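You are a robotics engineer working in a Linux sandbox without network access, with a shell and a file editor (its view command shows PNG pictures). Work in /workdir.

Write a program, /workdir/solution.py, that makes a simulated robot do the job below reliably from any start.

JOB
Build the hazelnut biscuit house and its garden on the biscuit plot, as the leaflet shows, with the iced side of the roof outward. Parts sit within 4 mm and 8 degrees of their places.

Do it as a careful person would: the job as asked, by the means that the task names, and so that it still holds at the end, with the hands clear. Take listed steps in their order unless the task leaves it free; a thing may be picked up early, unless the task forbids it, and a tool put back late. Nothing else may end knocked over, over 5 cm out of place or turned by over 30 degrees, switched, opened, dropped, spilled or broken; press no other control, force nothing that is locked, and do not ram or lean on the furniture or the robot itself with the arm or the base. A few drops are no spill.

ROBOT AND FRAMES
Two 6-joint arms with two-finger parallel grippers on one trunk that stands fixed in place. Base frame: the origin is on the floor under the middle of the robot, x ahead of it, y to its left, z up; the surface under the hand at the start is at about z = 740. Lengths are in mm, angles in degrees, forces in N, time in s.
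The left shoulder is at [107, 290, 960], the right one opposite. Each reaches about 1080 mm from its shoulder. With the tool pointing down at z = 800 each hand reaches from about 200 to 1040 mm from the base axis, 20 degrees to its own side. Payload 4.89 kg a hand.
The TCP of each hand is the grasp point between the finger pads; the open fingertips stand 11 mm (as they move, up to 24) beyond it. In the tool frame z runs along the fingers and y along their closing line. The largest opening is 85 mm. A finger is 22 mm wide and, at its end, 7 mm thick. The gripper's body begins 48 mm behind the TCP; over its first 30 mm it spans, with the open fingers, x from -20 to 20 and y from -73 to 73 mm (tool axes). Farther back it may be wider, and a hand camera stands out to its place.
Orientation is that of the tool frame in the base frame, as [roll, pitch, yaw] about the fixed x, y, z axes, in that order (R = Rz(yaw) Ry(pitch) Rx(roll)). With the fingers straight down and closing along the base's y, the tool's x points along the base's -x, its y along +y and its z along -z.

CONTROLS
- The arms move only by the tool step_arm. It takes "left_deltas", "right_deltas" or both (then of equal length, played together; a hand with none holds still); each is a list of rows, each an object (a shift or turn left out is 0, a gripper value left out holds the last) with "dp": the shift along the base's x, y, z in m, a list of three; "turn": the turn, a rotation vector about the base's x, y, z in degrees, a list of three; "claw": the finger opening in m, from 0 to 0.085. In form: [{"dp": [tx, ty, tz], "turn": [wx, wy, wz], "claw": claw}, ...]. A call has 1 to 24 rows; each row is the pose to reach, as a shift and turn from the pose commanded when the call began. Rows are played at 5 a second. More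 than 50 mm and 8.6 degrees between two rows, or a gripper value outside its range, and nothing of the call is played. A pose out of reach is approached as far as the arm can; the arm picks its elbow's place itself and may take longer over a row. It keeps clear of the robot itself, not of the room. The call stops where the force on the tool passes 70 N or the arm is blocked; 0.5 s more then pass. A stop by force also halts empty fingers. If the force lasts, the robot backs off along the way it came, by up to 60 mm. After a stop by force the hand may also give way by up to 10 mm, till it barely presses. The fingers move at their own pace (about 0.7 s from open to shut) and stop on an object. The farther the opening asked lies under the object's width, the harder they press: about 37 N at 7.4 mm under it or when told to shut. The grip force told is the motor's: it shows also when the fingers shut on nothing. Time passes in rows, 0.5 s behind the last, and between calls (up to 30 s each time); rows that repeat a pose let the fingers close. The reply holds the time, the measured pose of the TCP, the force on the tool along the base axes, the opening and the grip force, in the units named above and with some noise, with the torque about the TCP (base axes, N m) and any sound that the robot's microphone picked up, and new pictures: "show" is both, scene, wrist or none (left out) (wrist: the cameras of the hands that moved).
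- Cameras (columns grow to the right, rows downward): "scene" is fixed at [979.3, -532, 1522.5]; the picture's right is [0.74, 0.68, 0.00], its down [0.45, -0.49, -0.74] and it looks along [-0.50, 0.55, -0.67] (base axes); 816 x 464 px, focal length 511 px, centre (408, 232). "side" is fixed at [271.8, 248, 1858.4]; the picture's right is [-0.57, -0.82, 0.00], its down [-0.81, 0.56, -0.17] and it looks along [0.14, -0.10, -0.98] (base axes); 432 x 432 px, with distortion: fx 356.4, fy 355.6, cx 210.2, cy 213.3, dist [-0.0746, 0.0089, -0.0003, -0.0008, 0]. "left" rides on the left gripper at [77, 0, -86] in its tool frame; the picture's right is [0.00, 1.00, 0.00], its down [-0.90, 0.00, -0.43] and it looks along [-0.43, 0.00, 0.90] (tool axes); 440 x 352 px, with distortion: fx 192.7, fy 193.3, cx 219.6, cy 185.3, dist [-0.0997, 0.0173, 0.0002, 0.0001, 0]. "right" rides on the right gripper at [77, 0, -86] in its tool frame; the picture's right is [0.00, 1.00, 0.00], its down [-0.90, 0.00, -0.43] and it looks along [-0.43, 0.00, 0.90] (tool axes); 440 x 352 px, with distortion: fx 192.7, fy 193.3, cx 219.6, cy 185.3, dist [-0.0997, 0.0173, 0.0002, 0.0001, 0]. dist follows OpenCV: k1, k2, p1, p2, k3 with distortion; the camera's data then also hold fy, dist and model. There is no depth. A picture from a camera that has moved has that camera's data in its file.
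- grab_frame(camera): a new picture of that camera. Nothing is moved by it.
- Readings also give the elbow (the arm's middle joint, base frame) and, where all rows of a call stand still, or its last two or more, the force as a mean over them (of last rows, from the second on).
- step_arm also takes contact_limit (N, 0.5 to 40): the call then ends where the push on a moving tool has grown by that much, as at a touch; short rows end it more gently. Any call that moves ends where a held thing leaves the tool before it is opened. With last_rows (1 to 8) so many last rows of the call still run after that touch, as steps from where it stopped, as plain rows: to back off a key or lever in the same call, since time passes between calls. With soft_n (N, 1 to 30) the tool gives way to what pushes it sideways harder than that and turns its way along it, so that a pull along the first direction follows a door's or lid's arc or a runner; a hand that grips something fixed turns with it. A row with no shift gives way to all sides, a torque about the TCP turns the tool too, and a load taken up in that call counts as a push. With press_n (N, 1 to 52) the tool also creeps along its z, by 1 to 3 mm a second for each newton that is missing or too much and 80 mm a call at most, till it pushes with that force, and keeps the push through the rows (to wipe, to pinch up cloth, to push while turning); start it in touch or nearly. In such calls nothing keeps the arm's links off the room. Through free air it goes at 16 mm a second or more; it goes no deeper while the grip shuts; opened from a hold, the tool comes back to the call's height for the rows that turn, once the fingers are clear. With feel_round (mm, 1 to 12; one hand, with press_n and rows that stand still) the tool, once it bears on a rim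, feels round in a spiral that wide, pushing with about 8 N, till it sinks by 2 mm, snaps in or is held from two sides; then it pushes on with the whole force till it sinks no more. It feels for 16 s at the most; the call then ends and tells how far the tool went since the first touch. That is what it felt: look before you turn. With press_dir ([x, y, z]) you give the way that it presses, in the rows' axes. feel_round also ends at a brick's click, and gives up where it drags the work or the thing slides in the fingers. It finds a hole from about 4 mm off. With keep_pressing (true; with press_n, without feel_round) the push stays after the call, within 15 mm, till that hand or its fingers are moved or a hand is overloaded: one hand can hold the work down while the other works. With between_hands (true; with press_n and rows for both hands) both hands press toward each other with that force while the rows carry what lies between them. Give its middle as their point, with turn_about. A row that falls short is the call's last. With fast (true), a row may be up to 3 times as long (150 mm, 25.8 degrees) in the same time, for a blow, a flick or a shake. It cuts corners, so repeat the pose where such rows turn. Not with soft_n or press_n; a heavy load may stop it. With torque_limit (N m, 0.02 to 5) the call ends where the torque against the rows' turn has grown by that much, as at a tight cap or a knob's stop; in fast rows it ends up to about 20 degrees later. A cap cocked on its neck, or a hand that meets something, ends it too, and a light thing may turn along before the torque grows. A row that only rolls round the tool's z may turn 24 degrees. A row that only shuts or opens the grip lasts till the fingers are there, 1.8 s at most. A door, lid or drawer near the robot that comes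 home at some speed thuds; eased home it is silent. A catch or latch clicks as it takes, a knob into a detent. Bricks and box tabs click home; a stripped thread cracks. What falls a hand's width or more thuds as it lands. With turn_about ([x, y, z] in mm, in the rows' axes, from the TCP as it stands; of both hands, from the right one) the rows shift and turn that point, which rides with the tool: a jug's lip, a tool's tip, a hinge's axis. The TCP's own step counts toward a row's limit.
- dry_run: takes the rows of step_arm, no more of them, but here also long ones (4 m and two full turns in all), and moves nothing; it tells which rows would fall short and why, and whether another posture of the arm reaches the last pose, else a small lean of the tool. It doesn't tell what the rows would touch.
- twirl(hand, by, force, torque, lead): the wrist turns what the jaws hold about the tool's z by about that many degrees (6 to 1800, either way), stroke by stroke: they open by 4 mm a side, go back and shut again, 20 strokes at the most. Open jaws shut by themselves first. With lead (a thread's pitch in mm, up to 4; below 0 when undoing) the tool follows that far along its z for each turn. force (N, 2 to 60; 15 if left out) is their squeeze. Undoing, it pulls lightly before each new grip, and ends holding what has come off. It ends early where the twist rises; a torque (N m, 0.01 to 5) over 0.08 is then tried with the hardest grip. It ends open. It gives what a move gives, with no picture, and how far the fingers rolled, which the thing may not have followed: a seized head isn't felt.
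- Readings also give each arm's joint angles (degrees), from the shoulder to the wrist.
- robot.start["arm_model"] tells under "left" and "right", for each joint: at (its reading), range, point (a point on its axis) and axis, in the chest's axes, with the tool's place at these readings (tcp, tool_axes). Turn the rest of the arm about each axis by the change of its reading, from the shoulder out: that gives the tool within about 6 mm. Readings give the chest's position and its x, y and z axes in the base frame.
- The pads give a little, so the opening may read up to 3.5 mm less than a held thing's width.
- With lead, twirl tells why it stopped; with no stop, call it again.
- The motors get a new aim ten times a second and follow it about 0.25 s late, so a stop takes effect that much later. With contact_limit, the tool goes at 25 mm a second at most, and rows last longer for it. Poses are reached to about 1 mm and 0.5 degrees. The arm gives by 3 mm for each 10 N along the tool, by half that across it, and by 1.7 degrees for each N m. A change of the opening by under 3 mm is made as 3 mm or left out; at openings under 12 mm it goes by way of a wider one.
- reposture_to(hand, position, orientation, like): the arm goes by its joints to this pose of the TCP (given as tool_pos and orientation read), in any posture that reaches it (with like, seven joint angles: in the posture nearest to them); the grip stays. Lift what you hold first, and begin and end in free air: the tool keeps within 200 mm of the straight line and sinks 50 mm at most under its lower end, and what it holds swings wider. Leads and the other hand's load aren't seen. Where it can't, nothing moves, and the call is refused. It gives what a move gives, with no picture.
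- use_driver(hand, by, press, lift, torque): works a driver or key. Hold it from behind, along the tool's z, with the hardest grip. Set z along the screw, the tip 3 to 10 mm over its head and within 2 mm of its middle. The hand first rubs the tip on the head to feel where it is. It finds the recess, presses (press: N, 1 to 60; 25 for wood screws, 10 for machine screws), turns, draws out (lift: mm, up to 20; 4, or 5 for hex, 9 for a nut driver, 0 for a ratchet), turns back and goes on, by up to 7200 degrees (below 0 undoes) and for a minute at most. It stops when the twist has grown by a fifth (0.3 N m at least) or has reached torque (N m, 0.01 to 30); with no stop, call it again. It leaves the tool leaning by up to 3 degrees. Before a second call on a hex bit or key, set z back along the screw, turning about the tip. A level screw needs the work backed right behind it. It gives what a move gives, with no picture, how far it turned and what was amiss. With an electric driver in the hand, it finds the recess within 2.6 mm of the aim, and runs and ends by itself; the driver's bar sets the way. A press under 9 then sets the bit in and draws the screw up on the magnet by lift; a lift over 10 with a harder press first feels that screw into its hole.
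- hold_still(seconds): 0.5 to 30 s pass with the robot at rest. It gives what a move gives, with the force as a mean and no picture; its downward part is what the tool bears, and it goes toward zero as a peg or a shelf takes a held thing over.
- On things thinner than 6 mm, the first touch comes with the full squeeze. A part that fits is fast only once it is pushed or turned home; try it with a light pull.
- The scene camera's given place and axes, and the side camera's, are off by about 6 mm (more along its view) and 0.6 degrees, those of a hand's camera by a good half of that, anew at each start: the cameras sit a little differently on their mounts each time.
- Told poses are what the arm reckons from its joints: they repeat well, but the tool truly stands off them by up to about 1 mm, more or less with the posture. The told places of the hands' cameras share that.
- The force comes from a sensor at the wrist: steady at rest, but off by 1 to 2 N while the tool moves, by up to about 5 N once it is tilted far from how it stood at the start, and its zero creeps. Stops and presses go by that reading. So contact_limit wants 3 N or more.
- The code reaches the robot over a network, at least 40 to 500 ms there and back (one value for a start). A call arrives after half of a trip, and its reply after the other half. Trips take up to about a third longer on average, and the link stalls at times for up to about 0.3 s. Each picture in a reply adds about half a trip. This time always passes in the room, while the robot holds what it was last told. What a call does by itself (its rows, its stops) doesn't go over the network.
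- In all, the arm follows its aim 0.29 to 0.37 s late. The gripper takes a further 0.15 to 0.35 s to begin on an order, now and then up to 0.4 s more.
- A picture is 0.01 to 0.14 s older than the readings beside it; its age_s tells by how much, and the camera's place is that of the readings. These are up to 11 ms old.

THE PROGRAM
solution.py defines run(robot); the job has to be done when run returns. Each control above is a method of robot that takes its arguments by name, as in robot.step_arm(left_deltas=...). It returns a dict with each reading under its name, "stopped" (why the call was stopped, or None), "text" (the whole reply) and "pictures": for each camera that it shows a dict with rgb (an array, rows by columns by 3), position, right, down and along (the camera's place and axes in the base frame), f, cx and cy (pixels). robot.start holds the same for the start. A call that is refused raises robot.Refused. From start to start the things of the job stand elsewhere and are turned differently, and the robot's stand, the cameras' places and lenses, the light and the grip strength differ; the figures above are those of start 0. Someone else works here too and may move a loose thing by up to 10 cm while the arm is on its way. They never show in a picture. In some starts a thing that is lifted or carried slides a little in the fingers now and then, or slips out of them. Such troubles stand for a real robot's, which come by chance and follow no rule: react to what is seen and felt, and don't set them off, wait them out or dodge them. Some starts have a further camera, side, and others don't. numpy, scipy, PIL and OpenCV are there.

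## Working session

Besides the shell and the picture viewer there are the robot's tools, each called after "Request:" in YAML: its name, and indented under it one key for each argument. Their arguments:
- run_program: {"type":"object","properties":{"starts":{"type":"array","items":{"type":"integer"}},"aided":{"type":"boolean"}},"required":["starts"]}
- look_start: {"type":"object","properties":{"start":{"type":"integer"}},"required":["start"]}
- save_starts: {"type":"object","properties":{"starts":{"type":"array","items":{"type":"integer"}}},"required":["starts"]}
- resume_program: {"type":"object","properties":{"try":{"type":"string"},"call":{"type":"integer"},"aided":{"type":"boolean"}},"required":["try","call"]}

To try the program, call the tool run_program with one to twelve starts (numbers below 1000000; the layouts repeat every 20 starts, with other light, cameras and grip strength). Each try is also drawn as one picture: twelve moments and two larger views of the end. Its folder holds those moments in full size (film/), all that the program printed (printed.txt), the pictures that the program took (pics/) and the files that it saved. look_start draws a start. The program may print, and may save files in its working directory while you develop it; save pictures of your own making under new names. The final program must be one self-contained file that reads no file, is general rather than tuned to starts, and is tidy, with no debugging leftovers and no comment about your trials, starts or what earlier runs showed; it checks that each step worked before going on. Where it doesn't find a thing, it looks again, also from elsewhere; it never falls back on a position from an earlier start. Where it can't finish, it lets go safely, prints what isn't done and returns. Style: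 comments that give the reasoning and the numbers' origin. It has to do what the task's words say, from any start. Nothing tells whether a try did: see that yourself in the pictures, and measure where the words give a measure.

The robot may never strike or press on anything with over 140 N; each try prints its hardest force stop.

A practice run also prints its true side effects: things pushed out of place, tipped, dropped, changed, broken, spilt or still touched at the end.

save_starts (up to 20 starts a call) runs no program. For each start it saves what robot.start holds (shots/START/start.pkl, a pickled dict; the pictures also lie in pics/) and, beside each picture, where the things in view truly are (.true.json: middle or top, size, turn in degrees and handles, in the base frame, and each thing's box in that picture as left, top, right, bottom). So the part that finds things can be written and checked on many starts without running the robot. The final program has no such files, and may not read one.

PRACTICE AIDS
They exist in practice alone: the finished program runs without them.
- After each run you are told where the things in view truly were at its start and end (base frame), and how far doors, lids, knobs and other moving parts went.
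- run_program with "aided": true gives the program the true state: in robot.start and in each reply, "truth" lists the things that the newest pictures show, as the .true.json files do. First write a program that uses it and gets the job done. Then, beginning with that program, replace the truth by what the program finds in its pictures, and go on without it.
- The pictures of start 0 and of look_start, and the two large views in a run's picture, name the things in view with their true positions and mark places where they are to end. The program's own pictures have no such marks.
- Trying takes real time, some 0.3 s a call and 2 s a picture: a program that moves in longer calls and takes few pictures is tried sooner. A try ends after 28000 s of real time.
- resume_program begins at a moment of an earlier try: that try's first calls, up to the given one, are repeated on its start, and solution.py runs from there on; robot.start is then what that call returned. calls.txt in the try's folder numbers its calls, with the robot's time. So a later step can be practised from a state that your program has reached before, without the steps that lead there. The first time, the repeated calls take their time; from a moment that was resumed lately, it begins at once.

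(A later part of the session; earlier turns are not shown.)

Request:
run_program:
  starts: [1,3,7,14,17,19]
  aided: true

```text
start 1: the program ran to its end; ended at 1179 s after 583 calls; force stops 0; side effects: none; picture: runs/030_start1/film.png
truly, at the start (base frame, mm): biscuit plot middle [471.0, 86.0, 750.0], turned -96.0 degrees; biscuit wall middle [328.0, -214.0, 785.0], turned -96.0 degrees; window gable middle [582.0, -240.0, 808.0], turned -96.0 degrees; roof panel middle [480.0, -230.0, 796.0], turned 61.0 degrees; fir tree foot middle [525.0, 435.0, 775.0], turned -90.0 degrees; fir tree crown middle [576.0, 435.0, 786.0], turned -90.0 degrees; gate post middle [372.0, 465.0, 776.0], turned -90.0 degrees; biscuit wall middle [379.0, -219.0, 785.0], turned -96.0 degrees; doorway gable middle [531.0, -235.0, 808.0], turned -96.0 degrees; roof panel middle [430.0, -225.0, 796.0], turned 61.0 degrees; fir tree foot middle [525.0, 335.0, 775.0], turned -90.0 degrees; fir tree crown middle [576.0, 335.0, 786.0], turned -90.0 degrees; gate post middle [321.0, 465.0, 776.0], turned -90.0 degrees; biscuit fence middle [474.0, 435.0, 768.0], turned -90.0 degrees; biscuit fence middle [474.0, 335.0, 768.0], turned -90.0 degrees; biscuit fence middle [423.0, 435.0, 768.0], turned -90.0 degrees
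truly, at the end (base frame, mm): biscuit plot middle [471.0, 86.0, 750.0], turned -96.0 degrees; biscuit wall middle [491.0, 132.0, 788.0], turned 174.0 degrees; window gable middle [582.0, -240.0, 808.0], turned -96.0 degrees; roof panel middle [480.0, -230.0, 796.0], turned 33.0 degrees; fir tree foot middle [525.0, 435.0, 775.0], turned -90.0 degrees; fir tree crown middle [576.0, 435.0, 786.0], turned -90.0 degrees; gate post middle [372.0, 465.0, 776.0], turned -90.0 degrees; biscuit wall middle [441.0, 30.0, 763.0], turned -160.0 degrees; doorway gable middle [531.0, -235.0, 808.0], turned -96.0 degrees; roof panel middle [430.0, -225.0, 796.0], turned 33.0 degrees; fir tree foot middle [525.0, 335.0, 775.0], turned -90.0 degrees; fir tree crown middle [576.0, 335.0, 786.0], turned -90.0 degrees; gate post middle [321.0, 465.0, 776.0], turned -90.0 degrees; biscuit fence middle [474.0, 435.0, 768.0], turned -90.0 degrees; biscuit fence middle [474.0, 335.0, 768.0], turned -90.0 degrees; biscuit fence middle [423.0, 435.0, 768.0], turned -90.0 degrees
Not done: chimney, left fir foot, right fir foot, left fir crown, right fir crown, left side fence, right side fence, left front fence, right front fence, left gate post, right gate post.
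given up ['right wall', 'door']

start 3: the program ran to its end; ended at 5154 s after 1975 calls; force stops 0; side effects: house gable0 broken; picture: runs/030_start3/film.png
truly, at the start (base frame, mm): biscuit plot middle [515.0, -68.0, 750.0], turned -97.0 degrees; biscuit wall middle [370.0, -409.0, 785.0], turned -82.0 degrees; window gable middle [623.0, -375.0, 808.0], turned -82.0 degrees; roof panel middle [521.0, -389.0, 796.0], turned 74.0 degrees; fir tree foot middle [575.0, 285.0, 775.0], turned -90.0 degrees; fir tree crown middle [626.0, 285.0, 786.0], turned -90.0 degrees; gate post middle [422.0, 315.0, 776.0], turned -90.0 degrees; biscuit wall middle [420.0, -402.0, 785.0], turned -82.0 degrees; doorway gable middle [572.0, -382.0, 808.0], turned -82.0 degrees; roof panel middle [471.0, -395.0, 796.0], turned 74.0 degrees; fir tree foot middle [575.0, 185.0, 775.0], turned -90.0 degrees; fir tree crown middle [626.0, 185.0, 786.0], turned -90.0 degrees; gate post middle [371.0, 315.0, 776.0], turned -90.0 degrees; biscuit fence middle [524.0, 285.0, 768.0], turned -90.0 degrees; biscuit fence middle [524.0, 185.0, 768.0], turned -90.0 degrees; biscuit fence middle [473.0, 285.0, 768.0], turned -90.0 degrees
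truly, at the end (base frame, mm): biscuit plot middle [516.0, -68.0, 750.0], turned -97.0 degrees; biscuit wall middle [536.0, -22.0, 788.0], turned -7.0 degrees; window gable middle [575.0, -74.0, 819.0], turned 83.0 degrees; roof panel middle [533.0, -31.0, 846.0], turned 84.0 degrees; fir tree foot middle [589.0, 36.0, 779.0], turned 83.0 degrees; fir tree crown middle [588.0, 35.0, 798.0], turned -7.0 degrees; gate post middle [413.0, -81.0, 778.0], turned 92.0 degrees; biscuit wall middle [525.0, -117.0, 788.0], turned -7.0 degrees; doorway gable middle [484.0, -63.0, 820.0], turned -97.0 degrees; roof panel middle [524.0, -107.0, 846.0], turned -97.0 degrees; fir tree foot middle [560.0, -187.0, 779.0], turned 83.0 degrees; fir tree crown middle [560.0, -188.0, 798.0], turned -7.0 degrees; gate post middle [420.0, -30.0, 778.0], turned -142.0 degrees; biscuit fence middle [427.0, 29.0, 771.0], turned 83.0 degrees; biscuit fence middle [406.0, -139.0, 771.0], turned -98.0 degrees; biscuit fence middle [498.0, 67.0, 771.0], turned -7.0 degrees
The house and its garden are built.
given up ['chimney']

start 7: the program ran to its end; ended at 2272 s after 1087 calls; force stops 0; side effects: none; picture: runs/030_start7/film.png
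truly, at the start (base frame, mm): biscuit plot middle [518.0, -85.0, 750.0], turned -15.0 degrees; biscuit wall middle [380.0, -462.0, 785.0], turned -72.0 degrees; window gable middle [622.0, -383.0, 808.0], turned -72.0 degrees; roof panel middle [525.0, -415.0, 796.0], turned 85.0 degrees; fir tree foot middle [575.0, 285.0, 775.0], turned -90.0 degrees; fir tree crown middle [626.0, 285.0, 786.0], turned -90.0 degrees; gate post middle [422.0, 315.0, 776.0], turned -90.0 degrees; biscuit wall middle [428.0, -446.0, 785.0], turned -72.0 degrees; doorway gable middle [574.0, -399.0, 808.0], turned -72.0 degrees; roof panel middle [477.0, -430.0, 796.0], turned 85.0 degrees; fir tree foot middle [575.0, 185.0, 775.0], turned -90.0 degrees; fir tree crown middle [626.0, 185.0, 786.0], turned -90.0 degrees; gate post middle [371.0, 315.0, 776.0], turned -90.0 degrees; biscuit fence middle [524.0, 285.0, 768.0], turned -90.0 degrees; biscuit fence middle [524.0, 185.0, 768.0], turned -90.0 degrees; biscuit fence middle [473.0, 285.0, 768.0], turned -90.0 degrees
truly, at the end (base frame, mm): biscuit plot middle [518.0, -85.0, 750.0], turned -15.0 degrees; biscuit wall middle [475.0, -58.0, 788.0], turned -105.0 degrees; window gable middle [532.0, -26.0, 820.0], turned -15.0 degrees; roof panel middle [483.0, -60.0, 847.0], turned -15.0 degrees; fir tree foot middle [642.0, -57.0, 779.0], turned 164.0 degrees; fir tree crown middle [425.0, 4.0, 798.0], turned 75.0 degrees; gate post middle [466.0, -175.0, 778.0], turned -107.0 degrees; biscuit wall middle [568.0, -83.0, 788.0], turned -105.0 degrees; doorway gable middle [508.0, -115.0, 820.0], turned -15.0 degrees; roof panel middle [557.0, -81.0, 847.0], turned 165.0 degrees; fir tree foot middle [425.0, 3.0, 779.0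], turned -15.0 degrees; fir tree crown middle [642.0, -58.0, 798.0], turned -107.0 degrees; gate post middle [516.0, -189.0, 778.0], turned -85.0 degrees; biscuit fence middle [636.0, -154.0, 771.0], turned -105.0 degrees; biscuit fence middle [573.0, -204.0, 771.0], turned 164.0 degrees; biscuit fence middle [381.0, -84.0, 771.0], turned -105.0 degrees
The house and its garden are built.

start 14: the program ran to its end; ended at 3105 s after 1216 calls; force stops 0; side effects: none; picture: runs/030_start14/film.png
truly, at the start (base frame, mm): biscuit plot middle [548.0, 77.0, 750.0], turned -93.0 degrees; biscuit wall middle [430.0, -212.0, 785.0], turned -89.0 degrees; window gable middle [685.0, -208.0, 808.0], turned -89.0 degrees; roof panel middle [583.0, -210.0, 796.0], turned 68.0 degrees; fir tree foot middle [625.0, 431.0, 775.0], turned -89.0 degrees; fir tree crown middle [676.0, 431.0, 786.0], turned -89.0 degrees; gate post middle [472.0, 459.0, 776.0], turned -89.0 degrees; biscuit wall middle [481.0, -211.0, 785.0], turned -89.0 degrees; doorway gable middle [634.0, -209.0, 808.0], turned -89.0 degrees; roof panel middle [532.0, -210.0, 796.0], turned 68.0 degrees; fir tree foot middle [627.0, 331.0, 775.0], turned -89.0 degrees; fir tree crown middle [678.0, 331.0, 786.0], turned -89.0 degrees; gate post middle [421.0, 458.0, 776.0], turned -89.0 degrees; biscuit fence middle [574.0, 430.0, 768.0], turned -89.0 degrees; biscuit fence middle [576.0, 330.0, 768.0], turned -89.0 degrees; biscuit fence middle [523.0, 429.0, 768.0], turned -89.0 degrees
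truly, at the end (base frame, mm): biscuit plot middle [548.0, 77.0, 750.0], turned -93.0 degrees; biscuit wall middle [565.0, 124.0, 788.0], turned -3.0 degrees; window gable middle [609.0, 74.0, 820.0], turned -93.0 degrees; roof panel middle [565.0, 115.0, 847.0], turned -93.0 degrees; fir tree foot middle [602.0, -38.0, 779.0], turned -94.0 degrees; fir tree crown middle [614.0, 185.0, 798.0], turned -3.0 degrees; gate post middle [450.0, 108.0, 778.0], turned 34.0 degrees; biscuit wall middle [560.0, 29.0, 788.0], turned -3.0 degrees; doorway gable middle [516.0, 80.0, 820.0], turned -93.0 degrees; roof panel middle [560.0, 39.0, 847.0], turned 87.0 degrees; fir tree foot middle [614.0, 185.0, 779.0], turned -93.0 degrees; fir tree crown middle [602.0, -38.0, 798.0], turned 176.0 degrees; gate post middle [447.0, 56.0, 778.0], turned -91.0 degrees; biscuit fence middle [452.0, 167.0, 771.0], turned 86.0 degrees; biscuit fence middle [443.0, -2.0, 771.0], turned 86.0 degrees; biscuit fence middle [521.0, 210.0, 771.0], turned -4.0 degrees
The house and its garden are built.

start 17: the program ran to its end; ended at 3046 s after 1350 calls; force stops 0; side effects: none; picture: runs/030_start17/film.png
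truly, at the start (base frame, mm): biscuit plot middle [589.0, 93.0, 750.0], turned -89.0 degrees; biscuit wall middle [474.0, -192.0, 785.0], turned -92.0 degrees; window gable middle [728.0, -199.0, 808.0], turned -92.0 degrees; roof panel middle [626.0, -196.0, 796.0], turned 65.0 degrees; fir tree foot middle [675.0, 435.0, 775.0], turned -90.0 degrees; fir tree crown middle [726.0, 435.0, 786.0], turned -90.0 degrees; gate post middle [522.0, 465.0, 776.0], turned -90.0 degrees; biscuit wall middle [525.0, -193.0, 785.0], turned -92.0 degrees; doorway gable middle [677.0, -197.0, 808.0], turned -92.0 degrees; roof panel middle [575.0, -195.0, 796.0], turned 65.0 degrees; fir tree foot middle [675.0, 335.0, 775.0], turned -90.0 degrees; fir tree crown middle [726.0, 335.0, 786.0], turned -90.0 degrees; gate post middle [471.0, 465.0, 776.0], turned -90.0 degrees; biscuit fence middle [624.0, 435.0, 768.0], turned -90.0 degrees; biscuit fence middle [624.0, 335.0, 768.0], turned -90.0 degrees; biscuit fence middle [573.0, 435.0, 768.0], turned -90.0 degrees
truly, at the end (base frame, mm): biscuit plot middle [589.0, 93.0, 750.0], turned -89.0 degrees; biscuit wall middle [602.0, 142.0, 788.0], turned -179.0 degrees; window gable middle [649.0, 96.0, 820.0], turned -88.0 degrees; roof panel middle [602.0, 132.0, 847.0], turned 92.0 degrees; fir tree foot middle [645.0, 207.0, 779.0], turned -88.0 degrees; fir tree crown middle [646.0, 206.0, 798.0], turned -179.0 degrees; gate post middle [489.0, 65.0, 778.0], turned -57.0 degrees; biscuit wall middle [604.0, 46.0, 788.0], turned -179.0 degrees; doorway gable middle [558.0, 93.0, 820.0], turned -88.0 degrees; roof panel middle [605.0, 56.0, 846.0], turned 91.0 degrees; fir tree foot middle [652.0, -18.0, 779.0],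 turned -89.0 degrees; fir tree crown middle [652.0, -18.0, 798.0], turned -178.0 degrees; gate post middle [488.0, 117.0, 778.0], turned -152.0 degrees; biscuit fence middle [486.0, 175.0, 771.0], turned -89.0 degrees; biscuit fence middle [491.0, 5.0, 771.0], turned -89.0 degrees; biscuit fence middle [551.0, 223.0, 771.0], turned 1.0 degrees
The house and its garden are built.
given up ['chimney']

start 19: the program ran to its end; ended at 3776 s after 1733 calls; force stops 0; side effects: none; picture: runs/030_start19/film.png
truly, at the start (base frame, mm): biscuit plot middle [601.0, -24.0, 750.0], turned -89.0 degrees; biscuit wall middle [434.0, -372.0, 785.0], turned -73.0 degrees; window gable middle [678.0, -298.0, 808.0], turned -73.0 degrees; roof panel middle [580.0, -328.0, 796.0], turned 84.0 degrees; fir tree foot middle [625.0, 335.0, 775.0], turned -90.0 degrees; fir tree crown middle [676.0, 335.0, 786.0], turned -90.0 degrees; gate post middle [472.0, 365.0, 776.0], turned -90.0 degrees; biscuit wall middle [482.0, -357.0, 785.0], turned -73.0 degrees; doorway gable middle [629.0, -313.0, 808.0], turned -73.0 degrees; roof panel middle [531.0, -342.0, 796.0], turned 84.0 degrees; fir tree foot middle [625.0, 235.0, 775.0], turned -90.0 degrees; fir tree crown middle [676.0, 235.0, 786.0], turned -90.0 degrees; gate post middle [421.0, 365.0, 776.0], turned -90.0 degrees; biscuit fence middle [574.0, 335.0, 768.0], turned -90.0 degrees; biscuit fence middle [574.0, 235.0, 768.0], turned -90.0 degrees; biscuit fence middle [523.0, 335.0, 768.0], turned -90.0 degrees
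truly, at the end (base frame, mm): biscuit plot middle [601.0, -24.0, 750.0], turned -89.0 degrees; biscuit wall middle [616.0, 27.0, 788.0], turned 1.0 degrees; window gable middle [662.0, -15.0, 828.0], turned -89.0 degrees; roof panel middle [614.0, 23.0, 850.0], turned -85.0 degrees; fir tree foot middle [659.0, 90.0, 779.0], turned 92.0 degrees; fir tree crown middle [658.0, 90.0, 798.0], turned -179.0 degrees; gate post middle [474.0, 365.0, 776.0], turned -90.0 degrees; biscuit wall middle [618.0, -69.0, 788.0], turned 1.0 degrees; doorway gable middle [570.0, -22.0, 821.0], turned -89.0 degrees; roof panel middle [578.0, -228.0, 765.0], turned -137.0 degrees; fir tree foot middle [663.0, -135.0, 779.0], turned -89.0 degrees; fir tree crown middle [662.0, -134.0, 798.0], turned 1.0 degrees; gate post middle [423.0, 365.0, 776.0], turned -90.0 degrees; biscuit fence middle [564.0, 107.0, 771.0], turned -179.0 degrees; biscuit fence middle [576.0, 235.0, 768.0], turned -90.0 degrees; biscuit fence middle [525.0, 335.0, 768.0], turned -90.0 degrees
EXC at right side fence lot @ step.release), 4 if placings else 35, fallen)
    ~~~~~~~~~~~~~~^^^^^^^^^^^^^^^^^^^^^^^^^^^^^^^^^^^^^^^^^^^^^^^^^^^^^^^^^^^^^^^^^^^^^^^^^^^
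  File "solution.py", line 2255, in make_room
    own = next(step for step in STEPS if step.kind == other.kind and step not in scene.built)
StopIteration

given up ['right roof panel']
```

```bash
cd /workdir/dev; python3 notes.py '030*' | cut -c1-330 | grep -v ":$"
```

```text
030_start1
67 left wall: DROP@ins F28(z788 y0.0 e1)
137 right wall: DROP@bring F40(z763 y1.0 e1) Rl65.0/0., NOGRIP Rl65.0/0., NOGRIP Rl65.0/0., NOGRIP Rl65.0/0., NOGRIP Rl74.0/0., NOGRIP Rl74.0/0., NOGRIP Rl74.0/0., NOGRIP Rl65.0/0., NOGRIP Rl65.0/0., NOGRIP Rl65.0/0., NOGRIP Rl65.0/0., NOGRIP GIVEN UP right wall
1024 door: DROP@bring arm fell short++ GIVEN UP door , left fir , right fir , left fir , right fir , left side , right side , left front , right front , left gate , right gate
030_start14
80 left wall: DROP@ins F28(z788 y0.0 e1)
170 right wall: DROP@bring F40(z785 y0.7 e1)
334 doorway gable: DROP@bring F57(z815 y0.0 e1)
496 window gable: DROP@ins F75(z820 y0.0 e0)
585 door: DROP@ins F88(z779 y0.0)
696 left roof panel: DROP@bring F99(z808 y0.0 e1)
861 right roof panel: DROP@ins F117(z847 y0.7 e1)
991 chimney: DROP@bring F134(z815 y0.0)
1078 left fir foot: DROP@bring F146(z769 y0.7 e1) R0
1228 right fir foot:+ NOGRIP R0 NOGRIP R0 had to be slid to a better spot F165(z763 y0.9 e1) Rl42.0/0., R0 cannot be handed over as it hangs F179(z763 y0.9 e1) R0 RELOC F191(z764 y1.0 e1) Rl42.0/0.,
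1906 right fir crown: DROP@bring F216(z743 y1.0 e1) R0 had to be slid to a better spot F224(z744 y1.0 e2) Rl30.0/-0.5,
2232 right side fence: DROP@ins F249(z770 y0.0 e264)
2323 left front fence: DROP@bring F261(z743 y1.0 e1) Rl60.0/0.,
2518 right front fence: GONE F285(z757 y0.9 e1) Rl60.0/0.,+
2744 left gate post: DROP@bring F310(z761 y0.8 e1) Rl12.0/0.,
2951 right gate post: DROP@ins F330(z778 y0.0 e1) The house and its garden are built
030_start17
68 left wall: DROP@ins F28(z788 y0.0 e1)
147 right wall: DROP@ins F41(z788 y0.0 e1)
229 doorway gable: DROP@ins F54(z819 y0.0 e2)
316 window gable: DROP@bring F65(z820 y0.0 e1)
470 door: DROP@bring F82(z749 y0.9) Rl54.0/0.5,
640 left roof panel: DROP@bring F101(z763 y1.0 e2) Rl17.6/-0.5,
880 right roof panel: DROP@ins F134(z846 y0.7 e2)
994 chimney: DROP@bring NF+ F183(z743 y0.1) R0 NOHOLD as it lies NF++ GIVEN UP chimney
1664 left fir foot: DROP@bring F245(z778 y0.2 e1)
1829 left fir crown: DROP@ins F269(z799 y0.0 e1)
1903 right fir crown: DROP@bring F279(z756 y0.0 e1) Rl7.0/0., The right fir crown AMISS F297(z799 y0.0 e1)
2139 left side fence: DROP@bring F309(z757 y0.9 e1) Rl60.0/0.,
2357 right side fence: DROP@bring F329(z767 y0.0 e76)
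2491 left front fence: DROP@bring F346(z780 y0.0 e2)
2614 right front fence: DROP@ins F364(z770 y0.0 e2)
2684 left gate post: DROP@bring F376(z763 y0.8 e1) Rl12.0/0.,
2877 right gate post: DROP@bring F394(z788 y0.0 e2) The house and its garden are built
030_start19
69 left wall: SLIP F27(z784 y0.0 e1)
236 right wall: DROP@bring F48(z797 y0.0 e1)
379 doorway gable: DROP@bring F65(z808 y0.0 e1)
544 window gable: DROP@bring F83(z808 y0.0 e1)
685 door: DROP@bring F100(z754 y0.0)
842 left roof panel: DROP@bring F117(z796 y0.0 e1)
1022 right roof panel: DROP@bring F137(z763 y1.0 e1) Rr17.6/-0.5,
1238 chimney: DROP@bring F157(z768 y1.0) R0 had to be slid to a better spot F167(z768 y1.0) Rl18.0/0., The right roof panel AMISS F184(z846 y0.7 e1)
1566 right roof panel: Rr17.6/-0.5, SLIP F196(z848 y0.7 e1) The right roof panel AMISS F225(z844 y0.5 e1) Rr17.6/0.5, right panel NOTIN F257(z763 y1.0 e1) Rr17.6/0.5, The right roof panel AMISS F285(z845 y0.5 e1) Rr17.6/0.5, The right roof panel AMISS F310(z844 y0.5 e1) Rr17.6/0.5, SLIP F322(z763 y1.0 e1) Rr17.6/-0.5, is not cle
3077 left fir foot: DROP@lift F384(z776 y0.2 e1) SLIP F396(z764 y1.0 e0) Rl42.0/0.,
3329 right fir foot: DROP@ins F416(z778 y0.0 e1)
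3421 left fir crown: DROP@ins F429(z799 y0.0 e1)
3516 right fir crown: DROP@bring F441(z765 y0.2 e1) Rl7.0/0.,
3776 right side fence: EXC at right side lot @ step.release, 4 if placings else 35, fallen
030_start3
80 left wall: DROP@bring F27(z763 y1.0 e2) Rr65.0/0.,
313 doorway gable: DROP@bring F52(z809 y0.5 e2)
457 window gable: DROP@bring F68(z755 y1.0 e2) Rr54.5/-0.5, NOROOM R0 had to be slid to a better spot F80(z755 y1.0 e2) Rr54.5/0.5,
807 door: DROP@bring F99(z749 y0.9) Rl54.0/0., SLIP F111(z751 y0.9) Rl54.0/0., is not clearly seen in hand F125(z750 y0.9) Rl54.0/0., arm fell short
1306 left roof panel: DROP@bring F141(z760 y1.0 e2) Rl83.2/-0.5, The left roof panel AMISS F158(z845 y0.7 e2)
1530 right roof panel: DROP@bring F170(z763 y1.0 e2) Rr17.6/-0.5,
1784 chimney: DROP@bring F199(z769 y0.0) Rr18.0/0., MET Rr18.0/0., MET Rr18.0/0., MET Rr18.0/0., MET Rr18.0/0., MET Rr18.0/0., NOGRIP Rr18.0/0., NOGRIP Rr18.0/0., MET Rr18.0/0., MET Rr18.0/0., MET Rr18.0/0., MET GIVEN UP chimney
2594 left fir foot: DROP@bring F233(z758 y1.0 e2) Rl52.0/0.,
2771 right fir foot: DROP@bring F252(z757 y1.0 e1) Rl55.0/0., out of reach++ F270(z787 y0.0 e2) out of reach+ F290(z779 y0.0 e2)
3287 left side fence: DROP@lift F312(z768 y0.0 e1)
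3433 right side fence: DROP@bring F329(z780 y0.0 e64)
3612 left front fence: DROP@bring F348(z751 y1.0 e1) Rr60.0/0.5, arm fell short Rr60.0/-0.5, arm fell short Rl41.0/0.5, NOGRIP Rl41.0/-0.5, NOGRIP Rr60.0/0.5, arm fell short Rr60.0/-0.5, arm fell short Rl41.0/0.5, NOGRIP Rl41.0/-0.5, NOGRIP Rl60.0/0.5, GONE F368(z750 y1.0 e2) Rl60.0/0.,
4345 right front fence: DROP@bring F389(z749 y0.9 e2) Rr60.0/-0.5,
4559 left gate post: DROP@bring arm fell short F416(z755 y0.6 e1) R0
4769 right gate post:+ RELOC DROP@bring F433(z754 y0.5 e0) R0 RELOC F445(z746 y0.4 e1) Rl12.0/0., The house and its garden are built
030_start7
63 left wall: DROP@bring F27(z777 y0.0 e2)
294 window gable: DROP@ins F56(z821 y0.0 e2)
358 door: DROP@bring F68(z775 y0.0)
487 left roof panel: DROP@bring F85(z796 y0.0 e2)
637 right roof panel: DROP@bring F104(z757 y1.0 e2) Rr17.6/-0.5,
876 left fir foot: DROP@bring F133(z769 y0.7 e1) R0
1028 right fir foot:+ RELOC DROP@bring F150(z760 y1.0 e0) Rl42.0/0.,
1229 left fir crown: DROP@bring F171(z766 y0.0 e2) Rl7.0/0.,
1409 right fir crown: DROP@ins F191(z799 y0.0 e2)
1495 left side fence: DROP@bring F203(z761 y0.0 e0)
1703 left front fence: DROP@ins F227(z770 y0.0 e78)
1791 right front fence: DROP@bring F239(z744 y1.0 e2) Rr60.0/0.,
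1972 left gate post: DROP@bring F258(z789 y0.0 e2)
2110 right gate post: DROP@bring F275(z789 y0.0 e2) The house and its garden are built
```

```bash
cd /workdir/dev; wc -l parts/*.py; cat mk.sh; cat wrap.py; cat extra.py; cat notes.py; cat lg.sh; ls /workdir
```

```text
   270 parts/10_geo.py
   134 parts/20_see.py
   152 parts/25_fit.py
   116 parts/30_world.py
   245 parts/40_arm.py
   339 parts/50_plan.py
   120 parts/60_scene.py
   183 parts/65_search.py
    82 parts/70_move.py
   257 parts/75_look.py
   203 parts/78_choose.py
   335 parts/80_build.py
  2436 total
#!/bin/bash
# mk.sh dev [extra file]: program + logging wrapper ; mk.sh : the program alone
cd /workdir/dev
if [ "$1" = dev ]; then (cat parts/*.py; sed "/^#EXTRA/r ${2:-/dev/null}" wrap.py) > ../solution.py; else cat parts/*.py > ../solution.py; fi
python3 -m py_compile ../solution.py && wc -l ../solution.py
# development wrapper: logging and recording around the real program
import sys, pickle, traceback, time, os
np.set_printoptions(precision=2, suppress=True, linewidth=200)
LOG=open('log.txt','w'); EVENTS=[]; STATE={}
def log(*a):
    b=STATE.get('b'); print('%7.1f'%(b.hands[0].readings['clock'] if b else 0),*a,file=LOG); LOG.flush()
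def snapshot(b):
    s=b.scene
    return dict(plot=s.plot,built={k.name:v for k,v in s.built.items()},racks=list(s.racks),packed=[[(x.kind,x.pose) for x in p] for p in s.packed],
                loose=[(x.kind,x.pose) for x in s.loose],lost=[(x.kind,x.pose) for x in s.lost],mounts=[h.mount for h in b.hands],tints=[h.tint for h in b.hands],loads=[h.load and (h.load.kind,h.load.pose) for h in b.hands])
def callers(n=4):
    return [f.name for f in traceback.extract_stack()[:-2] if f.name not in ('wrapped','<listcomp>','<genexpr>')][-n:]
class Proxy:
    def __init__(s,r): s.r=r; s.start=r.start; s.Refused=r.Refused; s.n=0
    def __getattr__(s,name):
        def wrapped(**kw):
            rep=getattr(s.r,name)(**kw); s.n+=1
            if name=='step_arm':
                side='left' if 'left_deltas' in kw else 'right'; rows=kw[side+'_deltas']
                log('   #%d'%s.n,side[0],'/'.join(callers(3)),len(rows),'dp',np.array(rows[-1]['dp'])*1000,{k:v for k,v in kw.items() if 'deltas' not in k} or '','->',np.array(rep[side+'_tool_pos']),np.array(rep[side+'_orientation']),'F',np.array(rep[side+'_force']),'w',rep[side+'_gripper_width'],rep[side+'_gripper_force'],rep['stopped'] or '', [l for l in rep['text'].split('\n') if 'sound' in l or 'heard' in l] or '')
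            if rep.get('pictures'):
                b=STATE['b']
                for cam,p in rep['pictures'].items():
                    q=dict(p); q['rgb']=cv2.imencode('.png',np.asarray(p['rgb'],np.uint8))[1].tobytes()
                    EVENTS.append(dict(call=s.n,cam=cam,picture=q,readings={k:v for k,v in b.hands[0].readings.items() if k not in('pictures','arm_model','text','truth')},truth=rep.get('truth'),state=snapshot(b),by=callers(),step=STATE.get('step')))
                    STATE['truth']=rep.get('truth')
                    log('   #%d'%s.n,'picture',len(EVENTS)-1,cam,'/'.join(callers()))
            return rep
        return wrapped
def patch(cls,name,after=None,before=None):
    old=getattr(cls,name)
    def wrapped(self,*a,**k):
        if before: before(self,*a,**k)
        r=old(self,*a,**k)
        if after: after(r,self,*a,**k)
        return r
    setattr(cls,name,wrapped)
patch(Arms,'__init__',after=lambda r,b,*a:STATE.update(b=b))
patch(Builder,'build',before=lambda b,step,*a:(STATE.update(step=step.name),log('=====',step.name)))
patch(Fit,'refine',after=lambda r,f,*a,**k:log('  fit',callers(3),f.first[0].kind,len(f.first),'step',f.step[:6],f.step[6:] if f.step[6:].any() else '','sup %.2f seen %.0f'%(f.support,f.seen)) if 'locate' not in callers(3) else None)
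patch(Trouble,'__init__',before=lambda t,*a:log('!!!!! TROUBLE',a[0]) if a[0]!='out of reach' or 'direct' not in callers(6) else None)
_print=print
def print(*a,**k):
    if k: _print(*a,**k)
    else: log('NOTE',*a); STATE['notes']=STATE.get('notes',0)+1; _print(*a) if STATE['notes']<1 or a[0][:3] in('Not','The','EXC','Sto') and 'is not seen' not in a[0] else None
_icing=icing
def icing(*a):
    r=_icing(*a); log('  icing',r); return r
TRUE={'wall':'biscuit wall','roof':'roof panel','foot':'fir tree foot','crown':'fir tree crown','post':'gate post','fence':'biscuit fence'}
def _accepted(r,b,views,lost,seen):
    t=[np.array(x['centre'])-seen.centre for x in STATE.get('truth') or [] if x['name']==TRUE.get(seen.kind,seen.kind)]
    log('NOTE found',seen.kind,seen.centre.round(),'up',seen.pose[2,:3].round(2),'err',min(t,key=np.linalg.norm).round(1) if t else None,'pictures to',len(EVENTS)-1)
patch(Eyes,'accept',after=_accepted)
patch(Planner,'relay',after=lambda r,b,*a:'would_serve' in callers(3) or log('NOTE relay',r and (r[0].hand.side,round(r[0].grasp.width,1),r[0].grasp.approach.round(1),r[1].tool[:3,3].round())))
#EXTRA
_run=run
def run(robot):
    try: _run(Proxy(robot))
    except BaseException:
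        log(traceback.format_exc()); print('EXC at',STATE.get('step'),traceback.format_exc()[-300:])
    finally:
        if STATE.get('given'): _print('given up',STATE['given'])
        pickle.dump(dict(events=EVENTS,start={k:v for k,v in robot.start.items() if k!='pictures'}),open('events.pkl','wb'))
# simulated drops
DROP_P=0.85; FIRST=0
_rng=np.random.default_rng(int.from_bytes(os.urandom(4),'little')); SCHED={'t':None,'done':set()}
def _plan_drop(b,step):
    SCHED['t']=None
    if step.name not in SCHED['done']:
        SCHED['done'].add(step.name)
        if _rng.random()<DROP_P: SCHED['t']=_rng.uniform(0.6,7.0)
patch(Builder,'build',before=_plan_drop)
_follow=Hand.follow
def follow(self,poses,claw=None,**options):
    if self.load is None or SCHED['t'] is None or 'let_go' in callers(5): return _follow(self,poses,claw,**options)
    t=len(poses)*.2*(0.4 if options else 1)
    if t<SCHED['t']:
        SCHED['t']-=t; return _follow(self,poses,claw,**options)
    k=int(SCHED['t']/t*len(poses)); SCHED['t']=None; w=self.opening
    if k>20:
        if not _follow(self,poses[:k-4],claw,**options): return False
        poses=poses[k-4:]; k=4
    rows=self.rows(poses[:k+3]); key=self.side+'_deltas'
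    for r in rows[key][max(k-1,0):]: r['claw']=min(w+4,85)/1000
    log('NOTE SIMULATED DROP',callers(4),k,len(poses))
    self.readings.update(self.robot.step_arm(**rows,**options))
    body,self.load=self.held,None
    self.fingers(w+5)
    raise Astray(f"the {body.kind} slipped out of the fingers", body)
Hand.follow=follow
NEEDS={'wall':('doorway gable','window gable','roof','roll'),'doorway gable':('roof','roll'),'window gable':('roof','roll'),'roof':('roll',),'foot':('crown',)}
_work=Builder.work
def work(b):
    for _ in range(2):
        s=b.scene
        try: _work(b)
        except Stuck: pass
        todo=[x for x in STEPS if x not in s.built]
        if not todo: return
        log('NOTE GIVEN UP',todo[0].name); STATE.setdefault('given',[]).append(todo[0].name)
        for x in todo:
            if x is todo[0] or x.kind in NEEDS.get(todo[0].kind,()): STEPS.remove(x)
        for x in s.loose: x.kind='junk '+x.kind if 'junk' not in x.kind else x.kind
        s.lost.clear(); SCHED['t']=None
        try: b.free_hands()
        except Trouble: pass
        s.lost.clear()
Builder.work=work
# nt.py run... : notes per step
import sys,re,glob
for r in sys.argv[1:]:
  for d in sorted(glob.glob('/workdir/runs/'+r)):
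    out=d.split('/')[-1]; last=None; prev=None; n=0
    for l in open(d+'/log.txt'):
        m=re.search(r'===== (.*)',l); t=l.split()[0].split('.')[0] if l.split() else ''
        if m:
            if m.group(1)!=last: out+='\n%s %s:'%(t,m.group(1))
            last=m.group(1); continue
        m=re.search(r'NOTE (.*)',l)
        if m:
            s=m.group(1)
            s=re.sub(r'^[A-Z][a-z ]+: ','',s); s=re.sub(r'np.float64|array|the |[\[\]()\']','',s); s=re.sub(r' +',' ',s)
            if s.startswith('SIMULATED'): s='DROP@'+('ins' if 'insert' in s else 'bring' if 'bring' in s else 'lift'); prev='x'; out+=' '+s; skip=1; continue
            if 'slipped' in s and prev=='x': prev=None; continue
            m=re.match(r'found (.*?) (\d+)\. (-?\d+)\. (\d+)\. up ?(\S+) (\S+) (\S+) ?err ?(.*?) ?pictures to (\d+)',s)
            if m:
                e=m.group(8); e='' if e=='None' else ' e%.0f'%sum(float(x)**2 for x in e.split())**.5
                s='F%s(z%s y%.1f%s)'%(m.group(9),m.group(4),abs(float(m.group(6))),e)
            m=re.match(r'relay (\w)\w+, (\S+), ?(\S+)',s)
            if m: s='R0' if s=='relay None' else 'R%s%s/%s'%m.groups()
            s=re.sub(r'(doorway |window )?(gable|wall|roof|door|roll|chimney|foot|crown|fence|post)\b ?','',s) if 'GIVEN' not in s and 'not seen at' not in s else s
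            s=s.replace('fingers met something on their way to','MET').replace('has to be laid down at a better spot','RELOC').replace('is not found','NF').replace('no hold fits on','NOHOLD').replace('is not seen where it should be','UNSEEN').replace('was not gripped','NOGRIP').replace('there is no room for fingers at','NOROOM').replace('slipped out of fingers','SLIP').replace('is not where it was','GONE').replace('does not go in','NOTIN').replace('is not seen at its place','AMISS').replace('relay None','R0').rstrip('. ')
            if s==prev: out+='+'
            else: out+=' '+s
            prev=s
    print(out)
#!/bin/bash
# lg.sh run from to : compact log between two robot times
awk -v a=$2 -v b=${3:-99999} '$1+0>=a && $1+0<=b && $1 ~ /^[0-9.]+$/' /workdir/runs/$1/log.txt | sed -E "s/\[ +/[/g; s/ +/ /g; s#/along/follow##; s#/follow##; s/\{'contact_limit': ([0-9.]+)\}/L\1/; s/'//g; s/dp \[[^]]*\] //; s/stopped in row ([0-9]+) \([a-z ]*\): the force on the tool changed.*/TOUCH \1/" | { [ -n "$F" ] && cat || grep -v " fit "; } | cut -c1-${W:-190}
__pycache__
dev
pics
runs
shots
solution.py
start0
v
```

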